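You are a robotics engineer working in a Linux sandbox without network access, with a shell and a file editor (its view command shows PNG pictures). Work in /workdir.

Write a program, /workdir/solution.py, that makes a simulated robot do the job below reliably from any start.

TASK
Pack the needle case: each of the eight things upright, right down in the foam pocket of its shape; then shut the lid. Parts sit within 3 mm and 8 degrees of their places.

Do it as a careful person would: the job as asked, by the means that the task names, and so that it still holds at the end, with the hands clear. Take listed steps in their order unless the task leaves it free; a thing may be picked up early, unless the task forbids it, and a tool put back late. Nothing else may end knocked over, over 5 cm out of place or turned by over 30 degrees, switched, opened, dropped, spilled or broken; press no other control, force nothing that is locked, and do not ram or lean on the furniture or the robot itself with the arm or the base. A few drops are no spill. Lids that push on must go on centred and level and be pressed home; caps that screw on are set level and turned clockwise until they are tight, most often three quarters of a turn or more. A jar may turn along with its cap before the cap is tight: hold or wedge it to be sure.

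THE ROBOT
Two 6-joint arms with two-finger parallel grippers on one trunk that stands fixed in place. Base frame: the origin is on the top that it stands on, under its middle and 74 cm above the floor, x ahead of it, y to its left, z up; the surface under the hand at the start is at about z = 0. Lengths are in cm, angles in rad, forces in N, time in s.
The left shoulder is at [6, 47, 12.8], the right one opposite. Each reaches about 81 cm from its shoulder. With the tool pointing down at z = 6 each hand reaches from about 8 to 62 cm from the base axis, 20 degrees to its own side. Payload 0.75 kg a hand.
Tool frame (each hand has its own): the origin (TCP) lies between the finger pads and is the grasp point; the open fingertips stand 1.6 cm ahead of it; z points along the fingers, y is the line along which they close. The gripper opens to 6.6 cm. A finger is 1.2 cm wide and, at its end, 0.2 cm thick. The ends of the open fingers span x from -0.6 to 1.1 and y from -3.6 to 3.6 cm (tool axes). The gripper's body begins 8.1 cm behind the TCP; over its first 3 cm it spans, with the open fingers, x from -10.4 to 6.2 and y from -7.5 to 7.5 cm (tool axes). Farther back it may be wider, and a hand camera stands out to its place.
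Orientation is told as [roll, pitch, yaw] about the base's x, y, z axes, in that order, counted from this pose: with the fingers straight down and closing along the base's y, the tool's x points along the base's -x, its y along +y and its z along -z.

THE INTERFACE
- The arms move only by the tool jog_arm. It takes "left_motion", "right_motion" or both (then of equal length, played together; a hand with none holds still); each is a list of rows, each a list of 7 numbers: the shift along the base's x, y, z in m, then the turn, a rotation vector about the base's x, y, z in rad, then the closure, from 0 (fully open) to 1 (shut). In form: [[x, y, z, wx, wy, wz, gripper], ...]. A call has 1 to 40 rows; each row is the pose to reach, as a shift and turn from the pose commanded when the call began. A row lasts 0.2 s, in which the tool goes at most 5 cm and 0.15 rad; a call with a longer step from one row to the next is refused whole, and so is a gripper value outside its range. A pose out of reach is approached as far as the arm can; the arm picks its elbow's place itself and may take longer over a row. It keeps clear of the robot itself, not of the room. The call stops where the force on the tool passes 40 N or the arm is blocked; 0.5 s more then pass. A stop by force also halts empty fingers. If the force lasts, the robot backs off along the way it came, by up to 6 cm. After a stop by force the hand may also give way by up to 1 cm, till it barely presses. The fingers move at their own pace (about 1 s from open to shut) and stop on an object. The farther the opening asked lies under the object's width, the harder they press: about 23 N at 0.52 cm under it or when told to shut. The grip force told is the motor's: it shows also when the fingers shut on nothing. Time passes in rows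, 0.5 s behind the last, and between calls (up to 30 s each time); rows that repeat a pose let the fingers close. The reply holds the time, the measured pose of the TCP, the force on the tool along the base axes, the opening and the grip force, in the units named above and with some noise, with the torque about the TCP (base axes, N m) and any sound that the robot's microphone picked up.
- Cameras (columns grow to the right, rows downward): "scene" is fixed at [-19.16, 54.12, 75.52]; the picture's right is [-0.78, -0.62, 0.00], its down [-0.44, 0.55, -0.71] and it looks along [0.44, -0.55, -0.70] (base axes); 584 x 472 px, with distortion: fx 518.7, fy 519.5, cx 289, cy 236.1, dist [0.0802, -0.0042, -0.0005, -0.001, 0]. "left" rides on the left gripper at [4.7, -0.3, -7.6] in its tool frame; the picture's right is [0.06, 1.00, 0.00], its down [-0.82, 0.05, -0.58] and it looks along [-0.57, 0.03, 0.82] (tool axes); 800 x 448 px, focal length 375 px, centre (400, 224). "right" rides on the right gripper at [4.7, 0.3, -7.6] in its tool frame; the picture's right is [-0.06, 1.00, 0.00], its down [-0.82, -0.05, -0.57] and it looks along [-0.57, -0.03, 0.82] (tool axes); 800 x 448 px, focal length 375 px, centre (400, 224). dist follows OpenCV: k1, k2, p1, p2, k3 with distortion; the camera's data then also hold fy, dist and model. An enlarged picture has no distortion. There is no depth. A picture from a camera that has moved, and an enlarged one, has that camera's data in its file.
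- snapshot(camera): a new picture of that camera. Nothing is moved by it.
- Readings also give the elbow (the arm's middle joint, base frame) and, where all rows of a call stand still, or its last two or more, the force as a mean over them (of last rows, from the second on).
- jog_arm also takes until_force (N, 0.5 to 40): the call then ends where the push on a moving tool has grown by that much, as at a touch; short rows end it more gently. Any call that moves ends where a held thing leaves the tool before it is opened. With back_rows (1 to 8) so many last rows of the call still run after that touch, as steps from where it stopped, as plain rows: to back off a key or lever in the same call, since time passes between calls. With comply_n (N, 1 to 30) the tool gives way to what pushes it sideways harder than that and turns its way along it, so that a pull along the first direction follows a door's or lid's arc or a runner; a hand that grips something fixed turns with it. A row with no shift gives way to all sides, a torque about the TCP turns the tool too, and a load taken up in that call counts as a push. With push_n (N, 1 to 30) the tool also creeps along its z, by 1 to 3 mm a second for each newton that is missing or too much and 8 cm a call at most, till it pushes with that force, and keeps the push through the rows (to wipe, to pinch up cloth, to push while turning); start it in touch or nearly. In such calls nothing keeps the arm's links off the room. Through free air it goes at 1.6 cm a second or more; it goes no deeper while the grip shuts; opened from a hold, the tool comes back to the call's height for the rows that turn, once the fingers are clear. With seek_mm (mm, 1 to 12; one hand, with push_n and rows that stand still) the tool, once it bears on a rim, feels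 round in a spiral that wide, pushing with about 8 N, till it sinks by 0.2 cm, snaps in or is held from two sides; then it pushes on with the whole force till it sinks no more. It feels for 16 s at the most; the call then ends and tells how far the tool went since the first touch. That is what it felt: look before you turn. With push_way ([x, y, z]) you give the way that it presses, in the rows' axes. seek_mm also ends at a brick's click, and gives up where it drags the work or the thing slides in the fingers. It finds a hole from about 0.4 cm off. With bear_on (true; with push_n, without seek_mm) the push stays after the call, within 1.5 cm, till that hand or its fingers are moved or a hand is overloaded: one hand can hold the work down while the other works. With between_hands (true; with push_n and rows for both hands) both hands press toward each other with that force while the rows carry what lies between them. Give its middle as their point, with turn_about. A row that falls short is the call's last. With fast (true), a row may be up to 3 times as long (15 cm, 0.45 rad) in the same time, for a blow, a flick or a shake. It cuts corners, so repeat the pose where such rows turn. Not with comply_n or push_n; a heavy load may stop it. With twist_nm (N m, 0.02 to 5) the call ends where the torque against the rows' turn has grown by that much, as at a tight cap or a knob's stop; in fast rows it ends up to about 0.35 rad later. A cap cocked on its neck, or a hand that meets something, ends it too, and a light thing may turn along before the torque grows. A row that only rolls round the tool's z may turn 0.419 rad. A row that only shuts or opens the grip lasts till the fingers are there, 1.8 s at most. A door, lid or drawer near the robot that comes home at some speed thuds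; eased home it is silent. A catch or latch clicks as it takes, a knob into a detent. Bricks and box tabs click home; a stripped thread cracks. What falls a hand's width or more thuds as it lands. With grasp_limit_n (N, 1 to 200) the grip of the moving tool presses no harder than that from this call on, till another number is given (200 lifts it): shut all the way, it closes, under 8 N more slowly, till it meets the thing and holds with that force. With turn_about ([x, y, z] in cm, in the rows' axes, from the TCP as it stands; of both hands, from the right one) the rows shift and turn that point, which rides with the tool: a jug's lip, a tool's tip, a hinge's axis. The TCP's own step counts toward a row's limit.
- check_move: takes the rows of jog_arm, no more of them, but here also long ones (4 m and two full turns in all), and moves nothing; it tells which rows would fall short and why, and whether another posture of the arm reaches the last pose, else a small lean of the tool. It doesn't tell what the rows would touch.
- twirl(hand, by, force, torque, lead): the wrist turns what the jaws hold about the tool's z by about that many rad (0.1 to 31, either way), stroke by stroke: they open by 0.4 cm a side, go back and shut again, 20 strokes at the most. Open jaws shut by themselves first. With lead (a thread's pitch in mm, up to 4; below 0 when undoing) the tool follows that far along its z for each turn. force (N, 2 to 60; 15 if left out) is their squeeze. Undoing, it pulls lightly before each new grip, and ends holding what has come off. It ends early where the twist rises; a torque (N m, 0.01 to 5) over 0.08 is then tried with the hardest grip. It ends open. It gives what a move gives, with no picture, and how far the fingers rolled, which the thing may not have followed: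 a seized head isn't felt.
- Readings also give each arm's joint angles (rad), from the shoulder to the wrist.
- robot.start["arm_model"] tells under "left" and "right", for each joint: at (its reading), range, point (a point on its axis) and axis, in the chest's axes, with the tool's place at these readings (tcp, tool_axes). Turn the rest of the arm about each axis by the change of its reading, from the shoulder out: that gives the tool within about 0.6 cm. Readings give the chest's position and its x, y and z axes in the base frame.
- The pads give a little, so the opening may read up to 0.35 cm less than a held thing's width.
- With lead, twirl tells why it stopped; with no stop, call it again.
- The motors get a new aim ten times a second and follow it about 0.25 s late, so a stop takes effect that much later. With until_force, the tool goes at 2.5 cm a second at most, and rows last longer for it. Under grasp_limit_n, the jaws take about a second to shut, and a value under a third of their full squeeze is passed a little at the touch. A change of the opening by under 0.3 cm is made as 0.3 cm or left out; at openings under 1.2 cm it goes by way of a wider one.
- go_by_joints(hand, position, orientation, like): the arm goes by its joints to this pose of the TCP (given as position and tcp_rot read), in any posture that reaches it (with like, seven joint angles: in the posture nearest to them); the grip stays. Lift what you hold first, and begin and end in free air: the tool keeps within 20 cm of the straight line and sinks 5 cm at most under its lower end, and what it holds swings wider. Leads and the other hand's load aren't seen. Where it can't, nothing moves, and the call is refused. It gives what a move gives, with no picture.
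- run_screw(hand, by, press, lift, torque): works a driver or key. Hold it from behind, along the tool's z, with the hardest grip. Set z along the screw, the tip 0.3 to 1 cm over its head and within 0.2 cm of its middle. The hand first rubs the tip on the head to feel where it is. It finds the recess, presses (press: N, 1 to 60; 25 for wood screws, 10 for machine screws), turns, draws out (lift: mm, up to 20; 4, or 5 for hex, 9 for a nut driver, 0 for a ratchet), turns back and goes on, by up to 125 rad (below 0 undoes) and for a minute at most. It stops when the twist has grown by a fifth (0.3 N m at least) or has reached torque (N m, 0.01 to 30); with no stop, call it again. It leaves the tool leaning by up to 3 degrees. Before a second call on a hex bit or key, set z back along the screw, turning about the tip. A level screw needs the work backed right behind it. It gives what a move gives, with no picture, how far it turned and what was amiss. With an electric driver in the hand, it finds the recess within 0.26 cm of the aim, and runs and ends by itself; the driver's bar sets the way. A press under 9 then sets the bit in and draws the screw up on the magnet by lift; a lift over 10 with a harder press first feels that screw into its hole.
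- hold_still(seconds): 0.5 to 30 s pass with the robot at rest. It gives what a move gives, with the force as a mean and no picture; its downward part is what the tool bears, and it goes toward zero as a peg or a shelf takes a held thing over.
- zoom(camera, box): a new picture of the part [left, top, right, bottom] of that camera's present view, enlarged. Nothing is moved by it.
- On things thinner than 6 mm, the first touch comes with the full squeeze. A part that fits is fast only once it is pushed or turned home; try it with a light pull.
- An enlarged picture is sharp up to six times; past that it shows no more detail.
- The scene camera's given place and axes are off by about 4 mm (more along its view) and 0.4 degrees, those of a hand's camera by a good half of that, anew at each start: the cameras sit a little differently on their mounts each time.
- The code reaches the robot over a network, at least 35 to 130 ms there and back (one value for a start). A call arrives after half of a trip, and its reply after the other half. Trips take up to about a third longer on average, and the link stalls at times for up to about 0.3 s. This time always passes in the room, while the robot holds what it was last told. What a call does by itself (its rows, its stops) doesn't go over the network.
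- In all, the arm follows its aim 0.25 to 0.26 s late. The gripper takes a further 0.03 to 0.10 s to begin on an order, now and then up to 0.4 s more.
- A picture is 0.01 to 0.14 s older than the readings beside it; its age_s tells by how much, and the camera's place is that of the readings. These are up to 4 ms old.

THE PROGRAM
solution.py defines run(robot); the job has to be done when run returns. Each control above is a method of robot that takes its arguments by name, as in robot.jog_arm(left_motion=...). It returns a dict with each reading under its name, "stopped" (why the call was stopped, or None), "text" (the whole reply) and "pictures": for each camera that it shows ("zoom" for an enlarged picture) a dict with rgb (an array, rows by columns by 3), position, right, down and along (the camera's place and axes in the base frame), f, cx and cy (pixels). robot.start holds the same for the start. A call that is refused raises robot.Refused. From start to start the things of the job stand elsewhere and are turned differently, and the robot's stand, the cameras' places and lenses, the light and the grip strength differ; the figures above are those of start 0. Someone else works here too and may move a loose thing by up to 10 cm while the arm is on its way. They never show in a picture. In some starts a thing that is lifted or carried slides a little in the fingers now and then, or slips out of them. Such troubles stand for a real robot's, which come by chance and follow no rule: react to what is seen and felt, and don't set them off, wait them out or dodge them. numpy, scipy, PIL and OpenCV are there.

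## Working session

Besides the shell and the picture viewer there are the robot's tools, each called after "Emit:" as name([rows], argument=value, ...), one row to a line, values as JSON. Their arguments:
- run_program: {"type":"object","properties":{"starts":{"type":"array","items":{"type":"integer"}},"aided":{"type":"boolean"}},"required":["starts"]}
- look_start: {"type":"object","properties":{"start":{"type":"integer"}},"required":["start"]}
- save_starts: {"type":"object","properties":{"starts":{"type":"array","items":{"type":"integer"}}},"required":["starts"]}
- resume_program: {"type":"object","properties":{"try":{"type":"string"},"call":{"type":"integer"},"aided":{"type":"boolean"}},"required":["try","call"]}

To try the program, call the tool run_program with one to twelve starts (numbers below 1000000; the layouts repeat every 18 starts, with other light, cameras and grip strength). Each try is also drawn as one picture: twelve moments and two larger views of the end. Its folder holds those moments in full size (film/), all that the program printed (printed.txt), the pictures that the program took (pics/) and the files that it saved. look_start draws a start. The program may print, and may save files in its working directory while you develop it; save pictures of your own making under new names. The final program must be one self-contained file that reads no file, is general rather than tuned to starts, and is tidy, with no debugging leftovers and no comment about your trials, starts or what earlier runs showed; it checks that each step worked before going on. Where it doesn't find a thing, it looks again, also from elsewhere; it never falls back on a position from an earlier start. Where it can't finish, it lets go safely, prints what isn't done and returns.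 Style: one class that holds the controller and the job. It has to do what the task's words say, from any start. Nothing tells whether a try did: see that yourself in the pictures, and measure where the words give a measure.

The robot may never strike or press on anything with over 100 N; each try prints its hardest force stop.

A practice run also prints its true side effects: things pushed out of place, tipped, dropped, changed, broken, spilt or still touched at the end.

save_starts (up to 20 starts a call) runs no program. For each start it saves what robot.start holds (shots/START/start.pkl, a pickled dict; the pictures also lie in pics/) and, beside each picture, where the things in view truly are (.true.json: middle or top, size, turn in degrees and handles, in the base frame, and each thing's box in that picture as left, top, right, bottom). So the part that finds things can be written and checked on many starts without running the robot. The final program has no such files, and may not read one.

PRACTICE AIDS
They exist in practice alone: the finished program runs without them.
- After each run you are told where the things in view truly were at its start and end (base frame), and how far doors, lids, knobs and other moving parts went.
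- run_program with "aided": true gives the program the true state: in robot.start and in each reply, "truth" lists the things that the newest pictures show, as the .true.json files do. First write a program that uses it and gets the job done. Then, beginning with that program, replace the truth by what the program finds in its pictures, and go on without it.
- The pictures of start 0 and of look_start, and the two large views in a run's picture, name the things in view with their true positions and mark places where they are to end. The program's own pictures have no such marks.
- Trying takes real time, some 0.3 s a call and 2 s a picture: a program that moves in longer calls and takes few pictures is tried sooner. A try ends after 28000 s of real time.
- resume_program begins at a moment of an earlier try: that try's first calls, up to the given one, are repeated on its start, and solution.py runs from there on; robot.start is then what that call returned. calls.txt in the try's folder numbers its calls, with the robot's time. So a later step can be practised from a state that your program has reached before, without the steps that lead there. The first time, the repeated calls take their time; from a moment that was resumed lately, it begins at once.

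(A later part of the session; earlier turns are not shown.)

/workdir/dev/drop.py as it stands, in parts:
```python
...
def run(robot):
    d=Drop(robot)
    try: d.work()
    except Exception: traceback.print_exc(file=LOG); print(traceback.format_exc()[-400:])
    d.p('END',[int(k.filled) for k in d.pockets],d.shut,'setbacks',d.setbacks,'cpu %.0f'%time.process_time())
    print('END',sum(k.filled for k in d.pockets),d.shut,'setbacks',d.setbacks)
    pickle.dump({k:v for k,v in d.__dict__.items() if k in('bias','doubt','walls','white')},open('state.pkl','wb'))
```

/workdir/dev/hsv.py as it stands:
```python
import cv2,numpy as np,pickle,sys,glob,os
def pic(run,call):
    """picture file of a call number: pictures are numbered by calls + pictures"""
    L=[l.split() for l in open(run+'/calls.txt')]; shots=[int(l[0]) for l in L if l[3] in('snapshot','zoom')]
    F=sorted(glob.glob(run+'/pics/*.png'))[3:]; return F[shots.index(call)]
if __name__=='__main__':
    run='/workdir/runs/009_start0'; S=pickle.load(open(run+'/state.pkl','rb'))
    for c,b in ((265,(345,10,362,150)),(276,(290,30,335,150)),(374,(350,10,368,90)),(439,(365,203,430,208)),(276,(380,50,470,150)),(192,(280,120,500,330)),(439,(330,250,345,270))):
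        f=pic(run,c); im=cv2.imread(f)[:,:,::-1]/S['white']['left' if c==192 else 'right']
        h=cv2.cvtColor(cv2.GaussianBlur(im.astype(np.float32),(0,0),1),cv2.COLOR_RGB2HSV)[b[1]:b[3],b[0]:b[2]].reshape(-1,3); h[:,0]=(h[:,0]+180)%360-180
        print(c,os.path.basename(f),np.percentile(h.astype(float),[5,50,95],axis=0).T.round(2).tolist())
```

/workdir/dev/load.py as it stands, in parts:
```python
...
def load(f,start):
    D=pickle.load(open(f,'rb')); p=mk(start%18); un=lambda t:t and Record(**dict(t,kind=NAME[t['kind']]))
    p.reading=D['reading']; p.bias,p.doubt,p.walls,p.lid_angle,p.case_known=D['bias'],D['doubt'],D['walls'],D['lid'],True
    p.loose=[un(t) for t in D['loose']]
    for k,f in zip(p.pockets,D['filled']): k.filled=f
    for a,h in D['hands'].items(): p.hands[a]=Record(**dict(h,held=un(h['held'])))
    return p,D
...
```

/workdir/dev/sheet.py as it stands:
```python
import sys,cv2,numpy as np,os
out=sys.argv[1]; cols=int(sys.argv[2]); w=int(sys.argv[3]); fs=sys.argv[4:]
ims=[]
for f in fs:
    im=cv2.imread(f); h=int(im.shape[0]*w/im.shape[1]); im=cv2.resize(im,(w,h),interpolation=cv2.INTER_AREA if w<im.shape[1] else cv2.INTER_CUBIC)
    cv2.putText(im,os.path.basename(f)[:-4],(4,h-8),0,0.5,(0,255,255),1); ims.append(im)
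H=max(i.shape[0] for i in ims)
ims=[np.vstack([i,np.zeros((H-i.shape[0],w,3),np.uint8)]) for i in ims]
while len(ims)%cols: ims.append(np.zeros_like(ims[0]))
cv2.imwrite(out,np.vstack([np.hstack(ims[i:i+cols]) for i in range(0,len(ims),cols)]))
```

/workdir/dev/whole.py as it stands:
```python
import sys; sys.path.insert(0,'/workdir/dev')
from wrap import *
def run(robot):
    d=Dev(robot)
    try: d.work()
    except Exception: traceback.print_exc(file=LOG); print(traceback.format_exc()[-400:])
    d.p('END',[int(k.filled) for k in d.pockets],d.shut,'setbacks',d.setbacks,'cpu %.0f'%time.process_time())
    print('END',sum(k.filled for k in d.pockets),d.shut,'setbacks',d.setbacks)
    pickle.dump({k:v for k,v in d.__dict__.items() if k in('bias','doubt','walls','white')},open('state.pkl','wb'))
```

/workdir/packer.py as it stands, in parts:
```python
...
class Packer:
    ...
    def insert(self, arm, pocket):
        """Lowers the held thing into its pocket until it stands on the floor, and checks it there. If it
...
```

View /workdir/v/a.jpg

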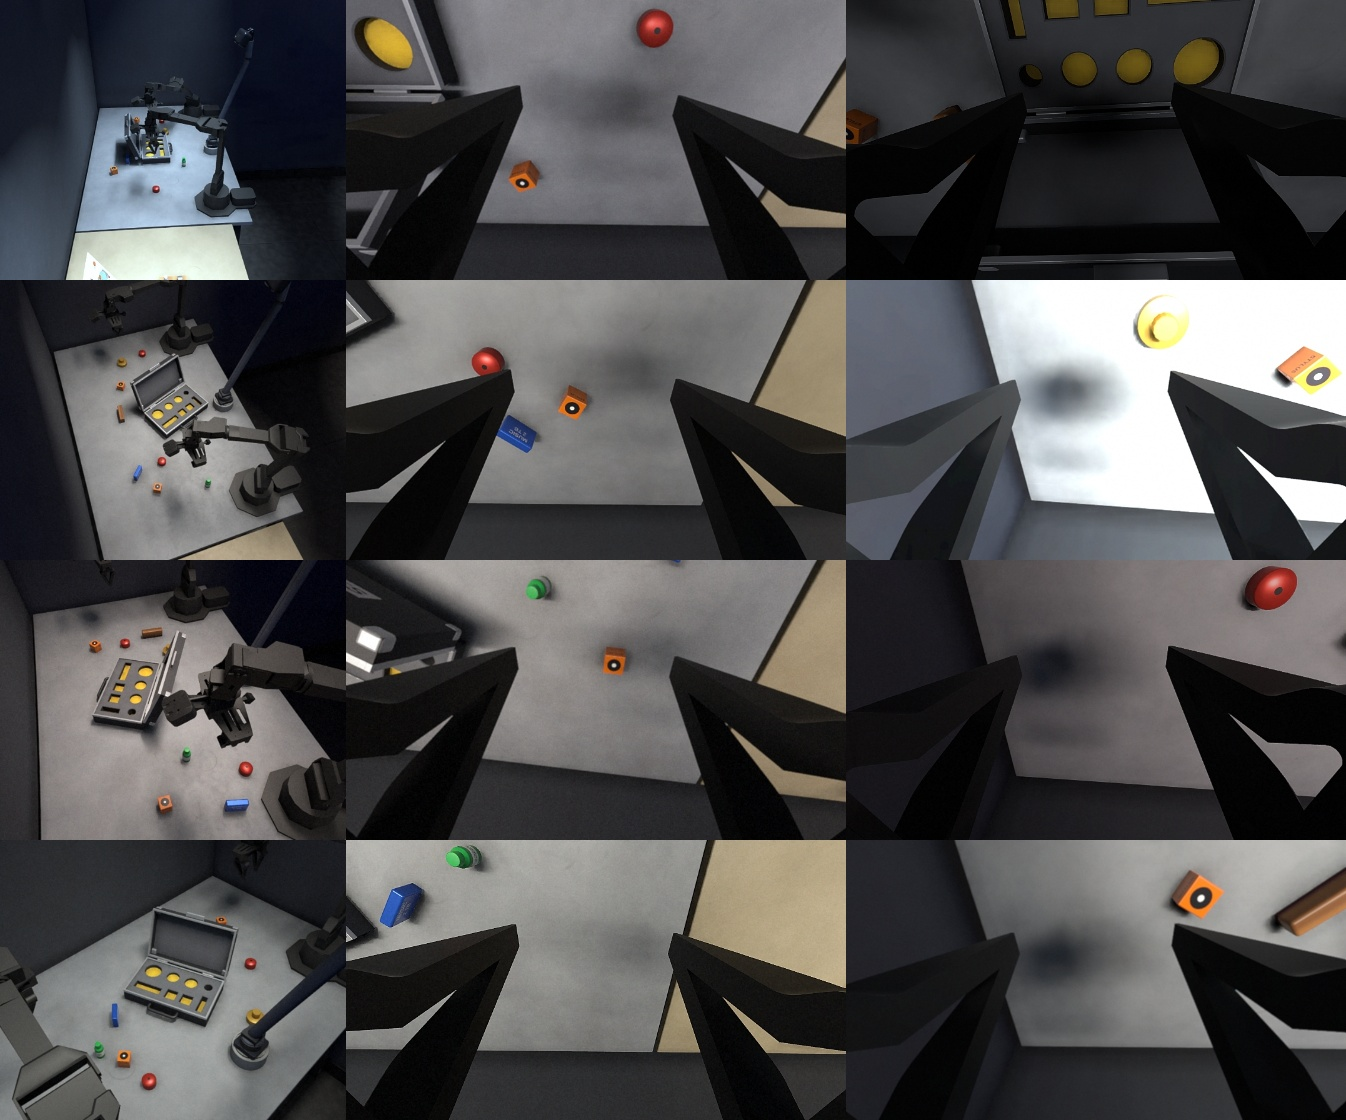

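```bash
cd /workdir && cp dev/whole.py solution.py
```

```text
(no output)
```

Emit:
run_program(starts=[1048,1009,1032,1051], aided=true)

```text
start 1048: the program ran to its end; ended at 2738 s after 994 calls; force stops 0; side effects: none; picture: runs/022_start1048/film.png
truly, at the start (base frame, cm): needle case middle [22.9, -1.2, 2.3], turned -158.0 degrees; record weight middle [40.1, -42.3, 2.0], turned -163.0 degrees; record centre middle [38.9, 20.9, 1.3], turned -167.0 degrees; record centre middle [28.0, -45.1, 1.3], turned -135.0 degrees; stylus cleaner bottle middle [23.8, 37.8, 2.8], turned -161.0 degrees; record brush middle [49.3, -9.8, 1.7], turned 84.0 degrees; stylus box middle [44.7, 32.5, 1.7], turned -119.0 degrees; stylus box middle [44.8, -26.4, 1.7], turned -36.0 degrees; music drive middle [50.7, 23.2, 2.2], turned 139.0 degrees; needle case lid middle [28.7, -15.3, 11.6], turned to 110.0 degrees (shut 0.0, open 110.0)
truly, at the end (base frame, cm): needle case middle [22.9, -1.2, 2.3], turned -158.0 degrees; record centre middle [26.7, -4.9, 4.5], turned 168.0 degrees; record centre middle [20.9, -7.3, 4.5], turned -142.0 degrees; stylus cleaner bottle middle [15.9, -9.8, 4.0], turned 128.0 degrees; stylus box middle [17.2, -1.3, 4.3], turned -67.0 degrees; stylus box middle [21.8, 0.6, 4.3], turned -68.0 degrees; music drive middle [12.7, -3.6, 4.0], turned 22.0 degrees; needle case lid middle [23.4, -2.4, 7.3], turned to -0.0 degrees (shut 0.0, open 110.0)
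truly, parts that move: needle case lid turns from 0 (shut) to 110 (open) degrees: 110 at the start, -0 to 110 on the way, -0 at the end
END 8 True setbacks 25

start 1009: the program ran to its end; ended at 791 s after 385 calls; force stops 0; side effects: none; picture: runs/022_start1009/film.png
truly, at the start (base frame, cm): needle case middle [33.1, -2.3, 2.3], turned -89.0 degrees; record weight middle [27.2, -22.3, 2.0], turned 57.0 degrees; record centre middle [35.5, 35.5, 1.3], turned 64.0 degrees; record centre middle [28.5, -38.1, 1.3], turned 25.0 degrees; stylus cleaner bottle middle [18.7, 14.4, 2.8], turned 114.0 degrees; record brush middle [47.6, -24.0, 1.7], turned 16.0 degrees; stylus box middle [58.0, 18.2, 1.7], turned 25.0 degrees; stylus box middle [45.8, -38.9, 1.7], turned -32.0 degrees; music drive middle [50.6, 7.9, 2.2], turned -178.0 degrees; needle case lid middle [48.3, -1.9, 11.6], turned to 110.0 degrees (shut 0.0, open 110.0)
truly, at the end (base frame, cm): needle case middle [33.1, -2.3, 2.3], turned -89.0 degrees; record weight middle [37.9, 6.9, 4.8], turned 155.0 degrees; record centre middle [37.9, -0.1, 4.5], turned 65.0 degrees; record centre middle [38.2, -6.3, 4.5], turned -12.0 degrees; stylus cleaner bottle middle [38.6, -11.9, 4.0], turned 91.0 degrees; record brush middle [30.6, 5.1, 4.3], turned 91.0 degrees; stylus box middle [31.2, -7.8, 4.3], turned 2.0 degrees; stylus box middle [31.0, -2.7, 4.3], turned 2.0 degrees; music drive middle [31.7, -12.6, 4.0], turned 91.0 degrees; needle case lid middle [34.4, -2.3, 7.3], turned to -0.0 degrees (shut 0.0, open 110.0)
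truly, parts that move: needle case lid turns from 0 (shut) to 110 (open) degrees: 110 at the start, -0 to 110 on the way, -0 at the end
END 8 True setbacks 1

start 1032: the program ran to its end; ended at 795 s after 366 calls; force stops 0; side effects: none; picture: runs/022_start1032/film.png
truly, at the start (base frame, cm): needle case middle [29.1, 0.6, 2.3], turned -159.0 degrees; record weight middle [5.8, -10.9, 2.0], turned -23.0 degrees; record centre middle [12.6, 25.2, 1.3], turned -88.0 degrees; record centre middle [20.7, -28.3, 1.3], turned -116.0 degrees; stylus cleaner bottle middle [28.3, 29.1, 2.8], turned -156.0 degrees; record brush middle [42.7, -24.1, 1.7], turned 132.0 degrees; stylus box middle [21.8, 25.8, 1.7], turned 131.0 degrees; stylus box middle [41.7, -37.6, 1.7], turned -120.0 degrees; music drive middle [34.8, 18.6, 2.2], turned -129.0 degrees; needle case lid middle [34.6, -13.6, 11.6], turned to 110.0 degrees (shut 0.0, open 110.0)
truly, at the end (base frame, cm): needle case middle [29.1, 0.6, 2.3], turned -159.0 degrees; record weight middle [39.2, -0.7, 4.8], turned -13.0 degrees; record centre middle [32.8, -3.4, 4.5], turned -80.0 degrees; record centre middle [27.0, -5.5, 4.5], turned -140.0 degrees; stylus cleaner bottle middle [21.8, -7.9, 4.0], turned 174.0 degrees; record brush middle [35.2, 5.5, 4.3], turned 21.0 degrees; stylus box middle [23.3, 0.4, 4.3], turned 111.0 degrees; stylus box middle [28.0, 2.5, 4.3], turned -159.0 degrees; music drive middle [18.8, -1.6, 4.0], turned -159.0 degrees; needle case lid middle [29.5, -0.6, 7.3], turned to -0.0 degrees (shut 0.0, open 110.0)
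truly, parts that move: needle case lid turns from 0 (shut) to 110 (open) degrees: 110 at the start, -0 to 110 on the way, -0 at the end
END 8 True setbacks 0

start 1051: the program ran to its end; ended at 806 s after 380 calls; force stops 0; side effects: none; picture: runs/022_start1051/film.png
truly, at the start (base frame, cm): needle case middle [37.2, 3.3, 2.3], turned -164.0 degrees; record weight middle [13.8, 4.2, 2.0], turned -172.0 degrees; record centre middle [5.1, 10.7, 1.3], turned 16.0 degrees; record centre middle [46.8, -15.3, 1.3], turned -148.0 degrees; stylus cleaner bottle middle [33.3, 33.2, 2.8], turned 19.0 degrees; record brush middle [7.0, -24.7, 1.7], turned -128.0 degrees; stylus box middle [21.9, 22.5, 1.7], turned -34.0 degrees; stylus box middle [13.1, -3.6, 1.7], turned 109.0 degrees; music drive middle [10.7, 34.0, 2.2], turned -72.0 degrees; needle case lid middle [41.3, -11.3, 11.6], turned to 110.0 degrees (shut 0.0, open 110.0)
truly, at the end (base frame, cm): needle case middle [37.2, 3.3, 2.3], turned -164.0 degrees; record weight middle [47.2, 1.0, 4.8], turned -92.0 degrees; record centre middle [40.5, -0.9, 4.5], turned 61.0 degrees; record centre middle [34.5, -2.5, 4.5], turned 94.0 degrees; stylus cleaner bottle middle [29.1, -4.3, 4.0], turned 32.0 degrees; record brush middle [43.7, 7.6, 4.3], turned 16.0 degrees; stylus box middle [36.2, 5.3, 4.3], turned 15.0 degrees; stylus box middle [31.5, 3.8, 4.3], turned 105.0 degrees; music drive middle [26.8, 2.2, 4.0], turned -164.0 degrees; needle case lid middle [37.5, 2.1, 7.3], turned to -0.0 degrees (shut 0.0, open 110.0)
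truly, parts that move: needle case lid turns from 0 (shut) to 110 (open) degrees: 110 at the start, -0 to 110 on the way, -0 at the end
END 8 True setbacks 2
```

```bash
cd /workdir && cat dev/odd.py; cut -c1-210 runs/022_start1048/log.txt | head -90
```

```text
import sys,re,glob
for run in sys.argv[1:]:
  for d in sorted(glob.glob(f'/workdir/runs/{run}*'),key=lambda d:(d.split('_')[0],int(d.split('start')[1].split('_')[0]))):
    print('#',d.split('/')[-1]); last=''
    for l in open(d+'/log.txt'):
        l=l.rstrip()
        if 'MOVE' in l: last=l
        n=[float(x) for x in re.findall(r'-?\d+\.\d*',l)]
        odd=any(w in l for w in('STOPPED','DROP','Setback','LID 1','TRUECASE','EXAMINE','SLIP','False','WRONG','RELAY',' at ','Traceback','Error','thud','reach','END','Not done','UP[')) 
        if 'Setback: dropped' in l or ' at fall' in l or 'every row' in l or ' at command' in l or 'case scene' in l: odd=False
        if '] case ' in l and int(l[1:l.index(']')])<60: odd=False
        if ' held ' in l and 'err' in l:
            e=[float(x) for x in l.split('err [')[1].split(']')[0].split()]; odd|=max(abs(e[0]),abs(e[1]))>.17
        if ' obs ' in l and odd: l=l.split('(')[0].rsplit(' ',1)[0]+' '+' '.join(x for x in re.findall(r'\w+\([^)]*\)',l) if any(w in x for w in('WRONG','UP','?')))
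        if odd:
            if last and last!=l: print('  ',last[:70])
            last=''; print('  ',re.sub(r' +',' ',l)[:170])
[5] case scene True 534 540 cam [-0.   -0.   -0.06  0.07 -0.2  -0.  ] case [0.48 0.42 1.29]
[8] case left True 276 281 cam [-0.51 -0.51 -0.29  0.48 -1.16 -2.55] case [-0.45  0.41  0.02]
[11] case left True 387 391 cam [ 0.24  0.14 -0.09 -0.36  0.3  -0.32] case [ 0.32 -0.15 -0.03]
[30] case right True 373 430 cam [-0.69  0.26  0.12 -1.22  0.57 -0.91] case [-0.42 -0.17 -0.46]
[33] case right False 220 440 cam [0. 0. 0. 0. 0. 0.] case [0. 0. 0.]
[33] case right False 72 443 cam [0. 0. 0. 0. 0. 0.] case [0. 0. 0.]
[35] case right True 293 439 cam [-0.41  0.8   0.42  0.45  0.64  0.17] case [-0.26 -0.22 -0.16]
[49] obs scene drive(50.5,22.5 0.89/1.0 err0.7) weight(39.4,-43.0 0.90/1.0 err1.0) brush(48.8,-10.4 0.86/1.0 err0.8) centre(38.8,20.3 0.82/1.0 err0.6) centre(27.2,-45.5 0.81/1.0 err0.9) box(44.2,-27.2 0.77/1.0 
[52] obs right bottle(23.5,37.6 0.78/0.5 err0.4)
[52] === MOVE weight right 1.9 direct w 2.4 lean 5
[56] obs right weight(39.5,-42.9 0.85/1.0 err0.8)
[68] held weight  0.85/84/0.80 0.85/99/0.93 d [-0.04  0.09  0.08 -0.41] err [ 0.02 -0.01 -0.1 ] tilt 0.7 vs 0
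[76] press 0.8 True 2 [0.06 0.06 0.65]
[77] press 0.0 True 1 [0.07 0.11 0.18]
[81] CHECK weight True 0.84 [ 0.03  0.07 -0.03  0.53  0.63] true [-0.14 -0.02  0.05] 0
[82] === MOVE box right 2.8 direct w 3.2 lean 5
[87] obs right box(44.4,-27.0 0.78/1.0 err0.7)
[100] held box  0.81/216/0.91 0.81/215/0.91 d [ 0.04 -0.05 -0.01  0.07] err [ 0.08 -0.01  0.  ] tilt 0.6 vs 1
[108] press 1.0 True 2 [ 0.07 -0.11  0.78]
[109] press 0.0 True 1 [ 0.02  0.01 -0.04]
[113] CHECK box True 0.77 [0.02 0.02 0.07 0.28 0.12] true [-0.05  0.02  0.  ] 0
[113] === MOVE brush right 6.1 direct w 2.2 lean 25
[118] obs right drive(50.6,23.1 0.90/1.0 err0.1) box(44.6,33.2 0.67/0.9 err0.7)
[118] at take < advance
Setback: the record brush is not where it was.
[122] obs right drive(50.5,22.6 0.85/0.9 err0.7)
[124] obs right drive(50.4,22.5 0.90/1.0 err0.8) box(44.6,32.2 0.73/1.0 err0.3) centre(38.5,21.0 0.70/1.0 err0.4)
[126] obs scene drive(50.5,22.6 0.89/1.0 err0.7) brush(48.9,-10.4 0.86/1.0? err0.7) centre(38.8,20.3 0.83/1.0 err0.6) centre(27.3,-45.4 0.81/1.0 err0.7) box(44.6,31.8 0.77/1.0 err0.7)
[140] EXAMINE lost 0.610-0.00 0.663-0.00 0.662-0.00 0.578-0.00 0.647-0.00
[140] at examine < advance
Setback: the record brush is not where it was.
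[142] obs right bottle(23.4,38.3 0.81/0.9 err0.7) centre(38.7,20.7 0.73/1.0 err0.3)
[146] obs right
[149] obs scene drive(50.5,22.6 0.89/1.0 err0.7) brush(48.9,-10.4 0.87/1.0? err0.7) centre(38.8,20.3 0.82/1.0 err0.6) centre(27.4,-45.4 0.81/1.0 err0.7) box(44.6,31.8 0.76/1.0 err0.7)
[162] EXAMINE lost 0.599-0.00 0.622-0.00 0.607-0.00 0.516-3.31 0.505-2.70
[162] at examine < advance
Setback: the record brush is not where it was.
[166] obs right
[168] obs right box(44.6,32.3 0.77/1.0 err0.2) bottle(23.3,38.0 0.72/1.0 err0.5) centre(38.6,20.8 0.67/1.0 err0.4)
[170] obs scene drive(50.5,22.6 0.89/1.0 err0.7) brush(48.9,-10.4 0.85/1.0? err0.7) centre(38.9,20.3 0.83/1.0 err0.6) centre(27.4,-45.4 0.81/1.0 err0.7) box(44.6,31.9 0.77/1.0 err0.7)
[185] EXAMINE lost 0.706-0.00 0.732-0.00 0.731-0.00 0.667-0.92 0.685-0.90
[185] at examine < advance
Setback: the record brush is not where it was.
[187] obs right drive(50.5,22.9 0.84/0.9 err0.3) bottle(23.3,38.1 0.73/1.0 err0.6)
[191] obs right
[194] obs scene drive(50.5,22.6 0.89/1.0 err0.7) brush(48.9,-10.4 0.86/1.0? err0.7) centre(38.8,20.3 0.82/1.0 err0.6) centre(27.4,-45.4 0.81/1.0 err0.7) box(44.6,31.9 0.76/1.0 err0.6)
[200] case right False 23 92 cam [0. 0. 0. 0. 0. 0.] case [0. 0. 0.]
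[207] EXAMINE lost 0.541-0.00 0.584-0.00 0.578-0.00 0.510-1.27 0.505-1.23
[207] at examine < advance
Setback: the record brush is not where it was.
[211] obs right box(44.5,32.4 0.80/0.8 err0.2) bottle(23.3,38.1 0.67/1.0 err0.6)
[213] obs right drive(50.6,22.6 0.81/0.8 err0.6)
[216] obs scene drive(50.5,22.6 0.89/1.0 err0.7) brush(48.9,-10.4 0.86/1.0? err0.7) centre(38.8,20.3 0.82/1.0 err0.6) centre(27.4,-45.4 0.81/1.0 err0.7) box(44.6,31.8 0.76/1.0 err0.7)
[229] EXAMINE lost 0.638-0.00 0.701-0.00 0.700-0.00 0.640-0.00 0.676-0.00
[229] at examine < advance
Setback: the record brush is not where it was.
[233] obs right drive(50.3,22.4 0.91/1.0 err0.9) box(44.5,32.0 0.76/1.0 err0.5) centre(38.4,20.8 0.69/1.0 err0.5)
[236] obs right drive(50.7,22.8 0.86/1.0 err0.4)
[239] obs scene drive(50.5,22.6 0.89/1.0 err0.7) brush(48.9,-10.4 0.86/1.0? err0.7) centre(38.8,20.3 0.83/1.0 err0.6) centre(27.5,-45.5 0.82/1.0 err0.6) box(44.6,31.9 0.77/1.0 err0.6)
[249] EXAMINE lost 0.614-0.00 0.603-0.00 0.602-0.00 0.587-0.00 0.587-0.00
[249] at examine < advance
Setback: the record brush is not where it was.
[252] obs right drive(50.5,22.8 0.90/1.0 err0.4)
[254] obs right drive(50.6,22.7 0.76/1.0 err0.5)
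[257] obs scene drive(50.5,22.6 0.89/1.0 err0.7) brush(48.9,-10.4 0.86/1.0? err0.7) centre(38.8,20.3 0.82/1.0 err0.6) centre(27.4,-45.4 0.81/1.0 err0.6) box(44.7,31.8 0.77/1.0 err0.7)
[271] EXAMINE lost 0.671-0.00 0.714-0.00 0.714-0.00 0.697-0.00 0.699-0.00
[271] at examine < advance
Setback: the record brush is not where it was.
[273] obs right drive(50.4,22.2 0.90/1.0 err1.0) box(44.4,32.2 0.76/1.0 err0.4) bottle(23.0,38.1 0.66/1.0 err0.8)
[275] obs right centre(38.8,20.4 0.72/1.0 err0.5)
[278] obs scene drive(50.5,22.6 0.89/1.0 err0.7) brush(48.9,-10.4 0.86/1.0? err0.7) centre(38.8,20.3 0.83/1.0 err0.6) centre(27.4,-45.4 0.81/1.0 err0.6) box(44.6,31.8 0.76/1.0 err0.7)
[290] EXAMINE lost 0.720-0.00 0.714-0.00 0.714-0.00 0.689-0.00 0.699-0.00
[290] at examine < advance
Setback: the record brush is not where it was.
[294] obs right
[296] obs right drive(50.5,22.7 0.77/1.0 err0.5)
[299] obs scene drive(50.5,22.6 0.89/1.0 err0.7) brush(48.9,-10.4 0.87/1.0? err0.7) centre(38.8,20.3 0.83/1.0 err0.6) centre(27.4,-45.4 0.81/1.0 err0.7) box(44.6,31.8 0.76/1.0 err0.7)
[314] EXAMINE lost 0.708-0.00 0.683-0.00 0.682-0.00 0.669-0.00 0.667-0.00
[314] at examine < advance
Setback: the record brush is not where it was.
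[316] obs right drive(50.5,22.4 0.91/1.0 err0.8) box(44.7,30.9 0.74/1.0 err1.6)
[318] obs right centre(38.8,20.4 0.71/1.0 err0.5)
[320] obs scene drive(50.5,22.6 0.89/1.0 err0.7) brush(48.9,-10.4 0.86/1.0? err0.7) centre(38.8,20.3 0.82/1.0 err0.6) centre(27.4,-45.4 0.82/1.0 err0.6) box(44.6,31.8 0.76/1.0 err0.7)
[335] EXAMINE lost 0.665-0.00 0.713-0.00 0.712-0.00 0.646-0.00 0.698-0.00
[335] at examine < advance
Setback: the record brush is not where it was.
[339] obs right
[341] obs right
[343] obs scene drive(50.5,22.6 0.89/1.0 err0.7) brush(48.9,-10.4 0.86/1.0? err0.7) centre(27.4,-45.4 0.82/1.0 err0.6) centre(38.8,20.3 0.82/1.0 err0.6) box(44.6,31.8 0.77/1.0 err0.7)
[356] EXAMINE lost 0.673-0.00 0.660-0.00 0.658-0.00 0.570-2.57 0.569-2.52
```

```bash
cd /workdir && python3 - <<'EOF'
import sys; sys.path.insert(0,'dev')
from hsv import pic
import subprocess
r='runs/022_start1048'
F=[pic(r,c) for c in (30,33,56,68,87,100,113,118,124,140,162,185)]
subprocess.run(['python3','dev/sheet.py','v/a.jpg','3','560']+F)
EOF
cat runs/022_start1048/pics/$(ls runs/022_start1048/pics | grep json | sed -n 30p); python3 -c "
import pickle; S=pickle.load(open('shots/1048/start.pkl','rb')); print({k:v for k,v in S['pictures']['right'].items() if k!='rgb'})"
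```

```text
{"position": [14.08, -5.7, 20.08], "right": [-0.4592, 0.876, 0.1474], "down": [0.4996, 0.1176, 0.8582], "along": [0.7344, 0.4677, -0.4917], "f": 697.2, "cx": 387.0, "cy": 396.0, "age_s": 0.115}{'position': array([ 34.85, -46.84,  27.89]), 'right': array([6.760e-02, 9.977e-01, 6.000e-04]), 'down': array([ 0.8268, -0.0564,  0.5597]), 'along': array([ 0.5584, -0.0374, -0.8287]), 'f': 375.0, 'cx': 400.0, 'cy': 224.0, 'age_s': 0.115}
```

View /workdir/v/a.jpg

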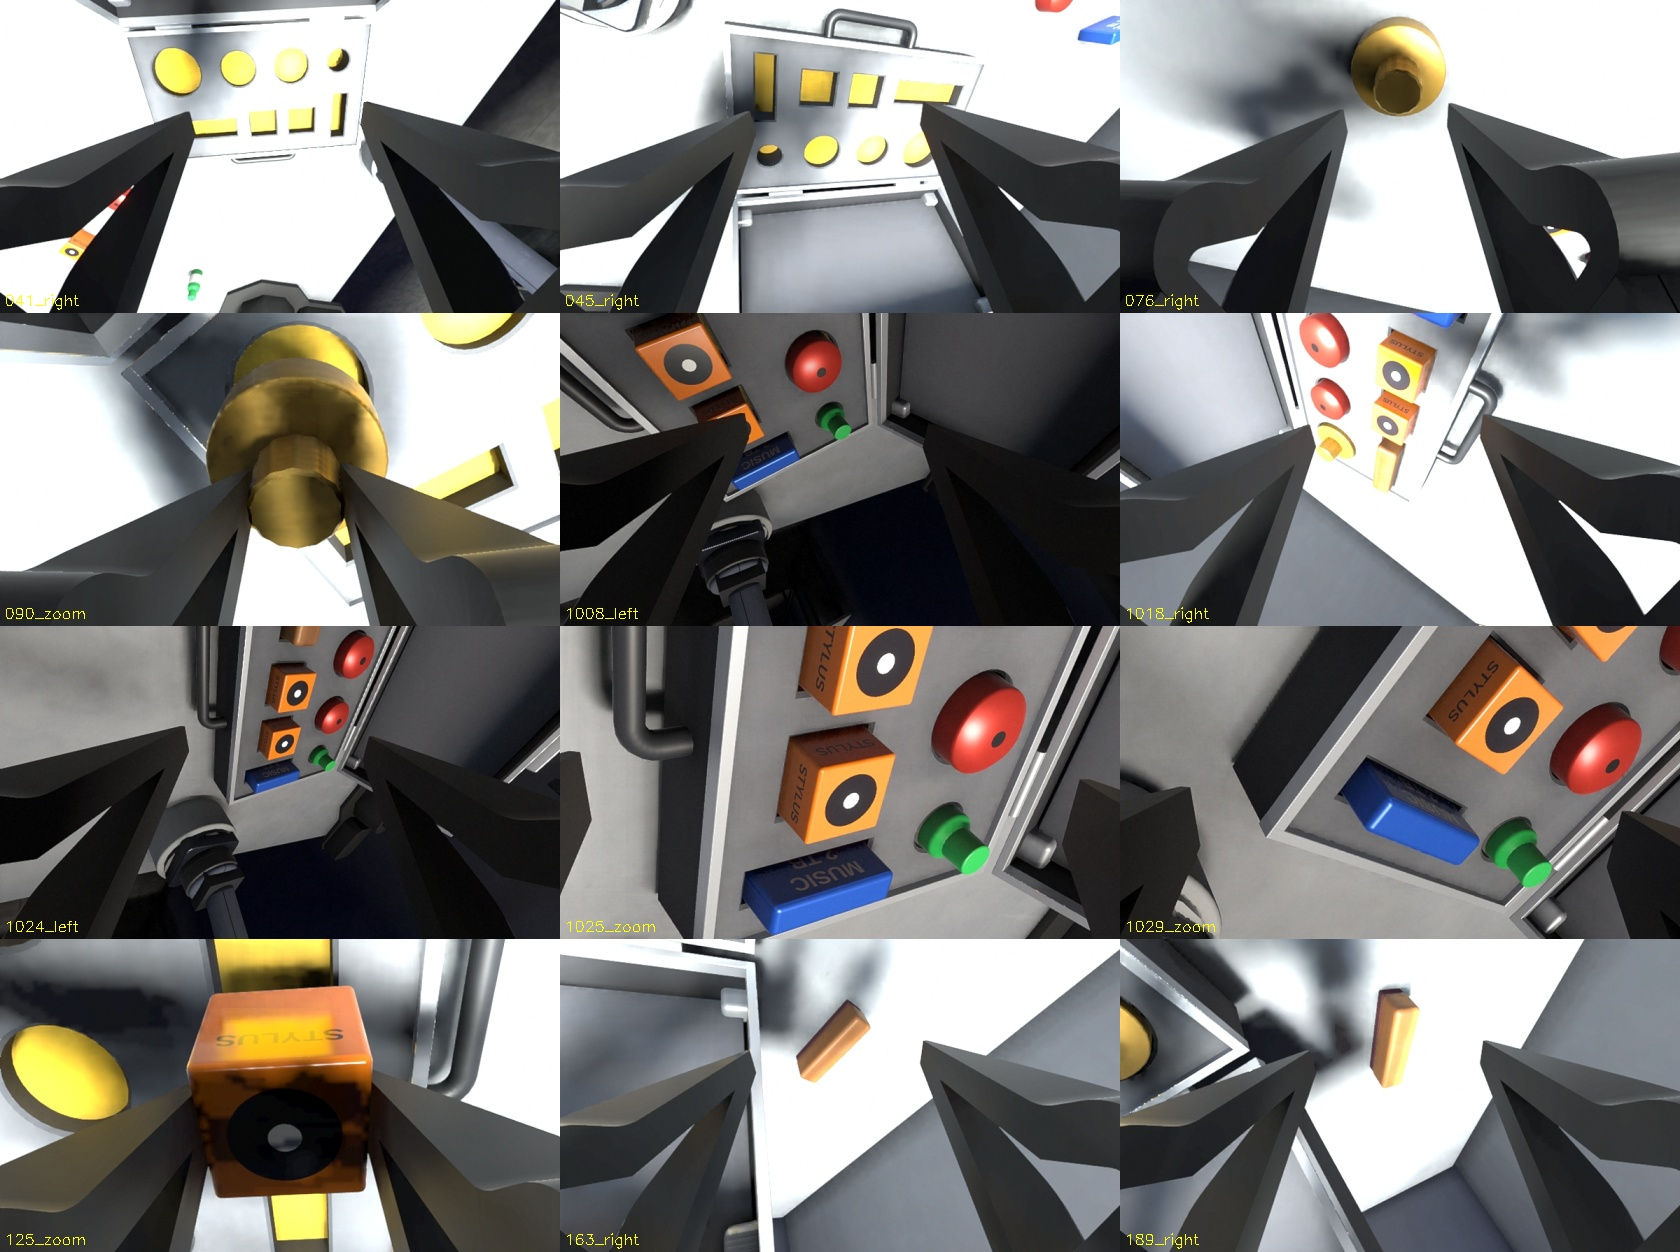

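```bash
cd /workdir && sed -i "s|F=sorted(glob.glob(run+'/pics/\*.png'))\[3:\]|F=sorted(glob.glob(run+'/pics/*.png'),key=lambda f:int(os.path.basename(f).split('_')[0]))[3:]|" dev/hsv.py && python3 - <<'EOF'
import sys; sys.path.insert(0,'dev')
from hsv import pic
import subprocess
r='runs/022_start1048'
F=[pic(r,c) for c in (87,113,118,124,140,162,185,207,229)]
subprocess.run(['python3','dev/sheet.py','v/a.jpg','3','560']+F); print(F)
EOF
grep -v "obs \|EXAMINE lost\| at exam\|brush is not where" runs/022_start1048/log.txt | cut -c1-170 | sed -n 18,90p
```

```text
['runs/022_start1048/pics/111_right.png', 'runs/022_start1048/pics/140_zoom.png', 'runs/022_start1048/pics/146_right.png', 'runs/022_start1048/pics/153_right.png', 'runs/022_start1048/pics/170_zoom.png', 'runs/022_start1048/pics/195_zoom.png', 'runs/022_start1048/pics/220_zoom.png', 'runs/022_start1048/pics/244_zoom.png', 'runs/022_start1048/pics/267_zoom.png']
[113] === MOVE brush right 6.1 direct w 2.2 lean 25
[118] at take < advance
[200] case right False 23 92 cam [0. 0. 0. 0. 0. 0.] case [0. 0. 0.]
[415] case right False 43 93 cam [0. 0. 0. 0. 0. 0.] case [0. 0. 0.]
[516] EXAMINE brush(48.7,-10.5 0.75/1.0 err0.9) 0.810-0.00 0.829-0.00 0.829-0.00 0.813-0.00 0.814-0.00
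[516] === MOVE brush right 6.7 direct w 2.2 lean 30
[520] at take < advance
[574] EXAMINE brush(48.8,-10.5 0.74/1.0 err0.9) 0.830-0.00 0.806-0.00 0.806-0.00 0.765-0.00 0.791-0.00
[574] === MOVE box left 2.8 direct w 3.2 lean 5
[589] held box  0.86/200/0.83 0.86/198/0.82 d [-0.03 -0.01 -0.03  0.06] err [ 0.02 -0.26  0.01] tilt 0.2 vs 0
[598] press 1.0 False 3 [ 0.06 -0.35  1.58]
[602] held box  0.84/196/0.82 0.85/196/0.82 d [ 0.01 -0.01  0.   -0.03] err [ 0.06 -0.21  0.03] tilt 0.1 vs 0
[607] press 1.0 True 1 [-0.05 -0.    0.78]
[608] press 0.0 True 1 [-0.03 -0.08  0.01]
[612] CHECK box True 0.89 [ 0.03 -0.05  0.05  0.16 -0.  ] true [-0.04  0.15  0.  ] 0
[612] === MOVE centre left 3.9 direct w 3.8 lean 10
[627] held centre  0.86/132/0.85 0.86/132/0.85 d [ 0.01  0.04 -0.02  0.01] err [ 0.06 -0.   -0.1 ] tilt 0.3 vs 0
[634] press 0.4 True 1 [ 0.04 -0.    0.3 ]
[635] press 0.0 True 1 [-0.03  0.02 -0.07]
[639] CHECK centre True 0.94 [-0.    0.07 -0.05 -0.36  0.26] true [-0.1   0.05  0.  ] 0
[640] === MOVE drive left 2.9 direct w 1.6 lean 5
[646] settle 2 [ 0.14  0.14 -0.06]
[658] held drive  0.94/79/0.65 0.92/95/0.79 d [ 0.06 -0.01  0.12  0.28] err [ 0.06 -0.15 -0.15] tilt 0.4 vs 0
[667] TRUECASE moved [22.9, -1.2, 2.3] -158.0 [22.9, -1.3, 2.3] -158.0
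[667] press 1.8 True 3 [-0.09 -0.14  1.54]
[668] press 0.0 True 1 [-0.04 -0.09 -0.05]
[672] CHECK drive True 0.93 [-0.02  0.02 -0.06  1.08 -1.02] true [0.02 0.11 0.  ] 0
[672] === MOVE centre right 3.9 direct w 3.8 lean 10
[696] held centre  0.92/149/0.96 0.92/148/0.95 d [0.   0.   0.02 0.31] err [ 0.01  0.19 -0.06] tilt 0.6 vs 0
[704] press 0.4 True 2 [ 0.13 -0.    0.14]
[705] press 0.0 True 1 [ 0.09  0.01 -0.07]
[706] TRUECASE moved [22.9, -1.3, 2.3] -158.0 [22.9, -1.2, 2.3] -158.0
[709] CHECK centre True 0.91 [ 0.03  0.02 -0.07  0.24  0.51] true [-0.06  0.01  0.  ] 0
[710] === MOVE bottle left 1.8 direct w 1.6 lean 15
[738] held bottle  0.84/186/0.78 0.84/193/0.80 d [0.06 0.   0.04 0.19] err [ 0.13 -0.31  0.04] tilt 0.4 vs 1
[745] TRUECASE moved [22.9, -1.2, 2.3] -158.0 [22.9, -1.3, 2.3] -158.0
[746] press 2.4 True 2 [-0.12 -0.    2.11]
[747] press 0.0 True 1 [-0.03  0.01  0.02]
[751] CHECK bottle True 0.93 [-0.02  0.02 -0.05 -0.8  -0.01] true [-0.13  0.06  0.  ] 0
[752] === MOVE brush right 6.7 direct w 2.2 lean 25
[757] at take < advance
[779] EXAMINE brush(48.8,-10.5 0.76/1.0 err0.9) 0.842-0.00 0.824-0.00 0.825-0.00 0.803-0.00 0.807-0.00
[779] === MOVE brush right 7.0 direct w 2.2 lean 35
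[784] at take < advance
[808] EXAMINE brush(48.9,-10.4 0.72/1.0 err0.8) 0.778-0.00 0.767-0.00 0.763-0.00 0.640-0.33 0.710-0.01
[808] === MOVE brush right 7.5 direct w 2.2 lean 0
[825] held brush SLIP 0.86/105/0.76 0.85/127/0.92 d [ 0.15  0.08  0.03 -0.02] err [ 0.07  0.15 -0.09] tilt 0.8 vs 1
[832] press 1.0 True 1 [0.08 0.15 1.01]
[834] TRUECASE moved [22.9, -1.3, 2.3] -158.0 [22.9, -1.2, 2.3] -158.0
[835] press 0.0 True 3 [-0.02 -0.07 -0.01]
[839] CHECK brush True 0.90 [-0.04  0.   -0.05 -0.38  0.68] true [-0.04 -0.09  0.  ] 0
[845] CHECK weight True 0.97 [-0.   -0.06  0.01 -0.14  0.37] true [-0.14 -0.02  0.05] 0
[852] CHECK centre True 0.73 [-0.01  0.11 -0.16 -0.61  1.09] true [-0.1   0.05  0.  ] 0
[855] CHECK centre False 0.81 [ 0.04  0.06 -0.28  0.48  0.93] true [-0.06  0.01  0.  ] 0
[864] CHECK centre True 0.74 [ 0.09 -0.02 -0.11  0.49  1.22] true [-0.06  0.01  0.  ] 0
[870] CHECK bottle True 0.93 [-0.01 -0.02 -0.1   1.04  0.01] true [-0.09  0.15  0.  ] 0
[873] CHECK brush True 0.96 [ 0.04  0.02 -0.03 -0.44  0.38] true [-0.04 -0.09  0.  ] 0
[879] CHECK box True 0.68 [-0.02  0.01  0.02 -0.2   0.03] true [-0.05  0.02  0.  ] 0
[885] CHECK box False 0.91 [-0.01 -0.08  0.22 -0.14  0.29] true [-0.04  0.15  0.  ] 0
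[891] case right False 35 94 cam [0. 0. 0. 0. 0. 0.] case [0. 0. 0.]
[896] CHECK box False 0.54 [ 0.06 -0.01 -0.03  0.14  0.09] true [-0.04  0.15  0.  ] 0
[896] at check < shut_lid < advance
Setback: the stylus box does not sit right in its pocket.
[908] EXAMINE box(16.7,-1.7 0.83/0.9 err0.6) 0.786-0.00 0.893-0.00 0.900-0.00 0.887-0.00 0.883-0.00
[908] === MOVE box left 4.4 direct w 3.2 lean 5
[923] held box  0.85/184/0.77 0.84/186/0.78 d [-0.   -0.01  0.04 -0.44] err [ 0.   -0.17 -0.02] tilt 0.2 vs 0
[930] press 1.0 True 1 [-0.02  0.05  0.54]
[931] press 0.0 True 1 [-0.03  0.03 -0.  ]
[935] CHECK box True 0.89 [-0.01  0.07  0.07 -0.35 -0.22] true [-0.08  0.06  0.  ] 0
[940] CHECK weight True 0.96 [ 0.07 -0.01  0.02  0.25  0.33] true [-0.14 -0.02  0.05] 0
[943] CHECK centre True 0.90 [ 0.   -0.02 -0.    0.82  0.7 ] true [-0.1   0.05  0.  ] 0
[950] CHECK centre True 0.78 [ 0.04 -0.14 -0.14  1.22 -1.22] true [-0.06  0.01  0.  ] 0
[957] CHECK bottle True 0.94 [-0.05  0.02 -0.07  0.57 -0.94] true [-0.09  0.15  0.  ] 0
```

View /workdir/v/a.jpg

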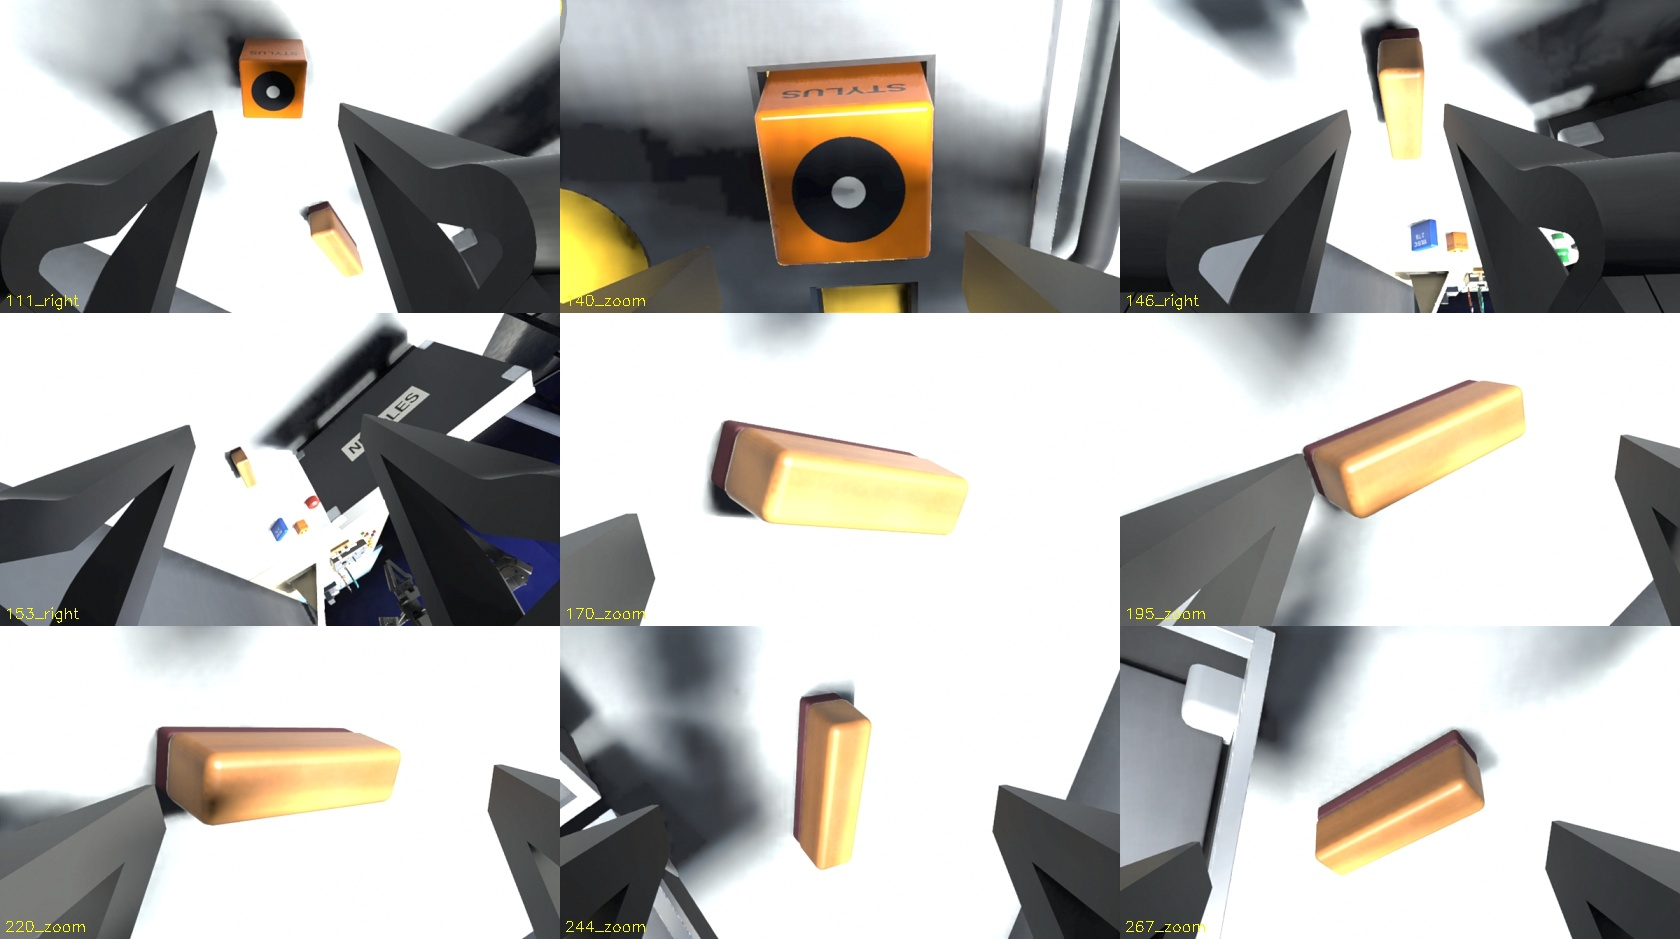

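```bash
cd /workdir; python3 dev/odd.py 022_start1009 022_start1051 022_start1032 | head -40
```

```text
# 022_start1009
   [99] === MOVE weight right 2.7 direct w 2.4 lean 20
   [115] held weight SLIP 0.32/66/0.53 0.33/88/0.71 d [ 0.07 -0.12 0.06 0.17] err [ 0.03 0.11 -0.07] tilt 0.7 vs 1
   [124] press 0.8 False 3 [0.02 0.37 1.68]
   [174] === MOVE brush right 4.1 direct w 2.2 lean 15
   [178] at take < advance
   Setback: the record brush is not where it was.
   [192] EXAMINE brush(47.3,-24.1 0.77/1.0 err0.3) 0.878-0.00 0.855-0.00 0.854-0.00 0.819-0.00 0.818-0.00
   [283] === MOVE drive left 19.0 RELAY [14.8 9.54 0. ] [0. 0. 1.] w 1.6 lean 60
   [306] === MOVE drive right 2.7 direct w 1.6 lean 5
   [385] END [1, 1, 1, 1, 1, 1, 1, 1] True setbacks 1 cpu 43
# 022_start1051
   [43] === MOVE weight left 2.3 direct w 2.4 lean 15
   [52] at take < advance
   Setback: the fingers did not close on the record weight.
   [66] EXAMINE weight(15.2,11.0 0.74/0.7 UP[-1. -0.3 -0. ] err1.9 WRONG0) 0.213-0.00 0.463-0.00 0.739-0.84 0.268-1.65 0.664-0.90
   [66] === MOVE weight left 9.2 direct w 2.4 lean 55
   [70] obs left weight(14.6,11.3 0.88/1.0 UP[-1. -0.3 -0. ] err2.5 WRONG0)
   [74] at take < advance
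   Setback: the fingers did not close on the record weight.
   [91] EXAMINE weight(16.5,11.4 0.93/1.0 err1.4) 1.060-0.00 1.033-0.00 1.035-0.00 1.020-0.00 1.019-0.00
   [91] === MOVE centre left 4.1 direct w 3.8 lean 10
   [109] held centre 0.88/130/0.83 0.88/134/0.85 d [ 0.06 0.02 -0.02 0.35] err [-0.02 0.21 -0.03] tilt 0.9 vs 0
   [180] === MOVE box left 2.9 direct w 3.2 lean 5
   [197] held box 0.84/211/0.88 0.84/208/0.86 d [ 0.01 -0.02 -0.02 0.13] err [0.03 0.24 0.12] tilt 0.7 vs 0
   [298] === MOVE weight left 3.4 direct w 2.4 lean 15
   [373] LID 1.9
   [374] LID 1.7
   [380] END [1, 1, 1, 1, 1, 1, 1, 1] True setbacks 2 cpu 43
# 022_start1032
   [52] === MOVE weight left 2.4 direct w 2.4 lean 10
   [85] press 0.0 False 3 [-0.03 -0.12 0.51]
   [89] held weight SLIP 0.83/57/0.50 0.85/105/0.95 d [ 0.13 -0.02 0.48 0.02] err [-0.01 0.03 0.04] tilt 1.3 vs 2
   [132] === MOVE brush right 4.2 direct w 2.2 lean 15
   [162] press 0.0 False 3 [-0.05 -0.01 0.29]
   [286] === MOVE bottle left 1.4 direct w 1.6 lean 10
   [361] LID 1.6
   [366] END [1, 1, 1, 1, 1, 1, 1, 1] True setbacks 0 cpu 42
```

Emit:
save_starts(starts=[1060,1061,1062,1063,1064,1065,1066,1067,1068,1069,1070,1071,1072,1073,1074,1075,1076,1077,1078,1079])

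```text
shots/1060: start.pkl, pics/000_scene.true.json, pics/000_right.true.json, pics/000_left.true.json
shots/1061: start.pkl, pics/000_scene.true.json, pics/000_right.true.json, pics/000_left.true.json
shots/1062: start.pkl, pics/000_scene.true.json, pics/000_right.true.json, pics/000_left.true.json
shots/1063: start.pkl, pics/000_scene.true.json, pics/000_right.true.json, pics/000_left.true.json
shots/1064: start.pkl, pics/000_scene.true.json, pics/000_right.true.json, pics/000_left.true.json
shots/1065: start.pkl, pics/000_scene.true.json, pics/000_right.true.json, pics/000_left.true.json
shots/1066: start.pkl, pics/000_scene.true.json, pics/000_right.true.json, pics/000_left.true.json
shots/1067: start.pkl, pics/000_scene.true.json, pics/000_right.true.json, pics/000_left.true.json
shots/1068: start.pkl, pics/000_scene.true.json, pics/000_right.true.json, pics/000_left.true.json
shots/1069: start.pkl, pics/000_scene.true.json, pics/000_right.true.json, pics/000_left.true.json
shots/1070: start.pkl, pics/000_scene.true.json, pics/000_right.true.json, pics/000_left.true.json
shots/1071: start.pkl, pics/000_scene.true.json, pics/000_right.true.json, pics/000_left.true.json
shots/1072: start.pkl, pics/000_scene.true.json, pics/000_right.true.json, pics/000_left.true.json
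shots/1073: start.pkl, pics/000_scene.true.json, pics/000_right.true.json, pics/000_left.true.json
shots/1074: start.pkl, pics/000_scene.true.json, pics/000_right.true.json, pics/000_left.true.json
shots/1075: start.pkl, pics/000_scene.true.json, pics/000_right.true.json, pics/000_left.true.json
shots/1076: start.pkl, pics/000_scene.true.json, pics/000_right.true.json, pics/000_left.true.json
shots/1077: start.pkl, pics/000_scene.true.json, pics/000_right.true.json, pics/000_left.true.json
shots/1078: start.pkl, pics/000_scene.true.json, pics/000_right.true.json, pics/000_left.true.json
shots/1079: start.pkl, pics/000_scene.true.json, pics/000_right.true.json, pics/000_left.true.json
```

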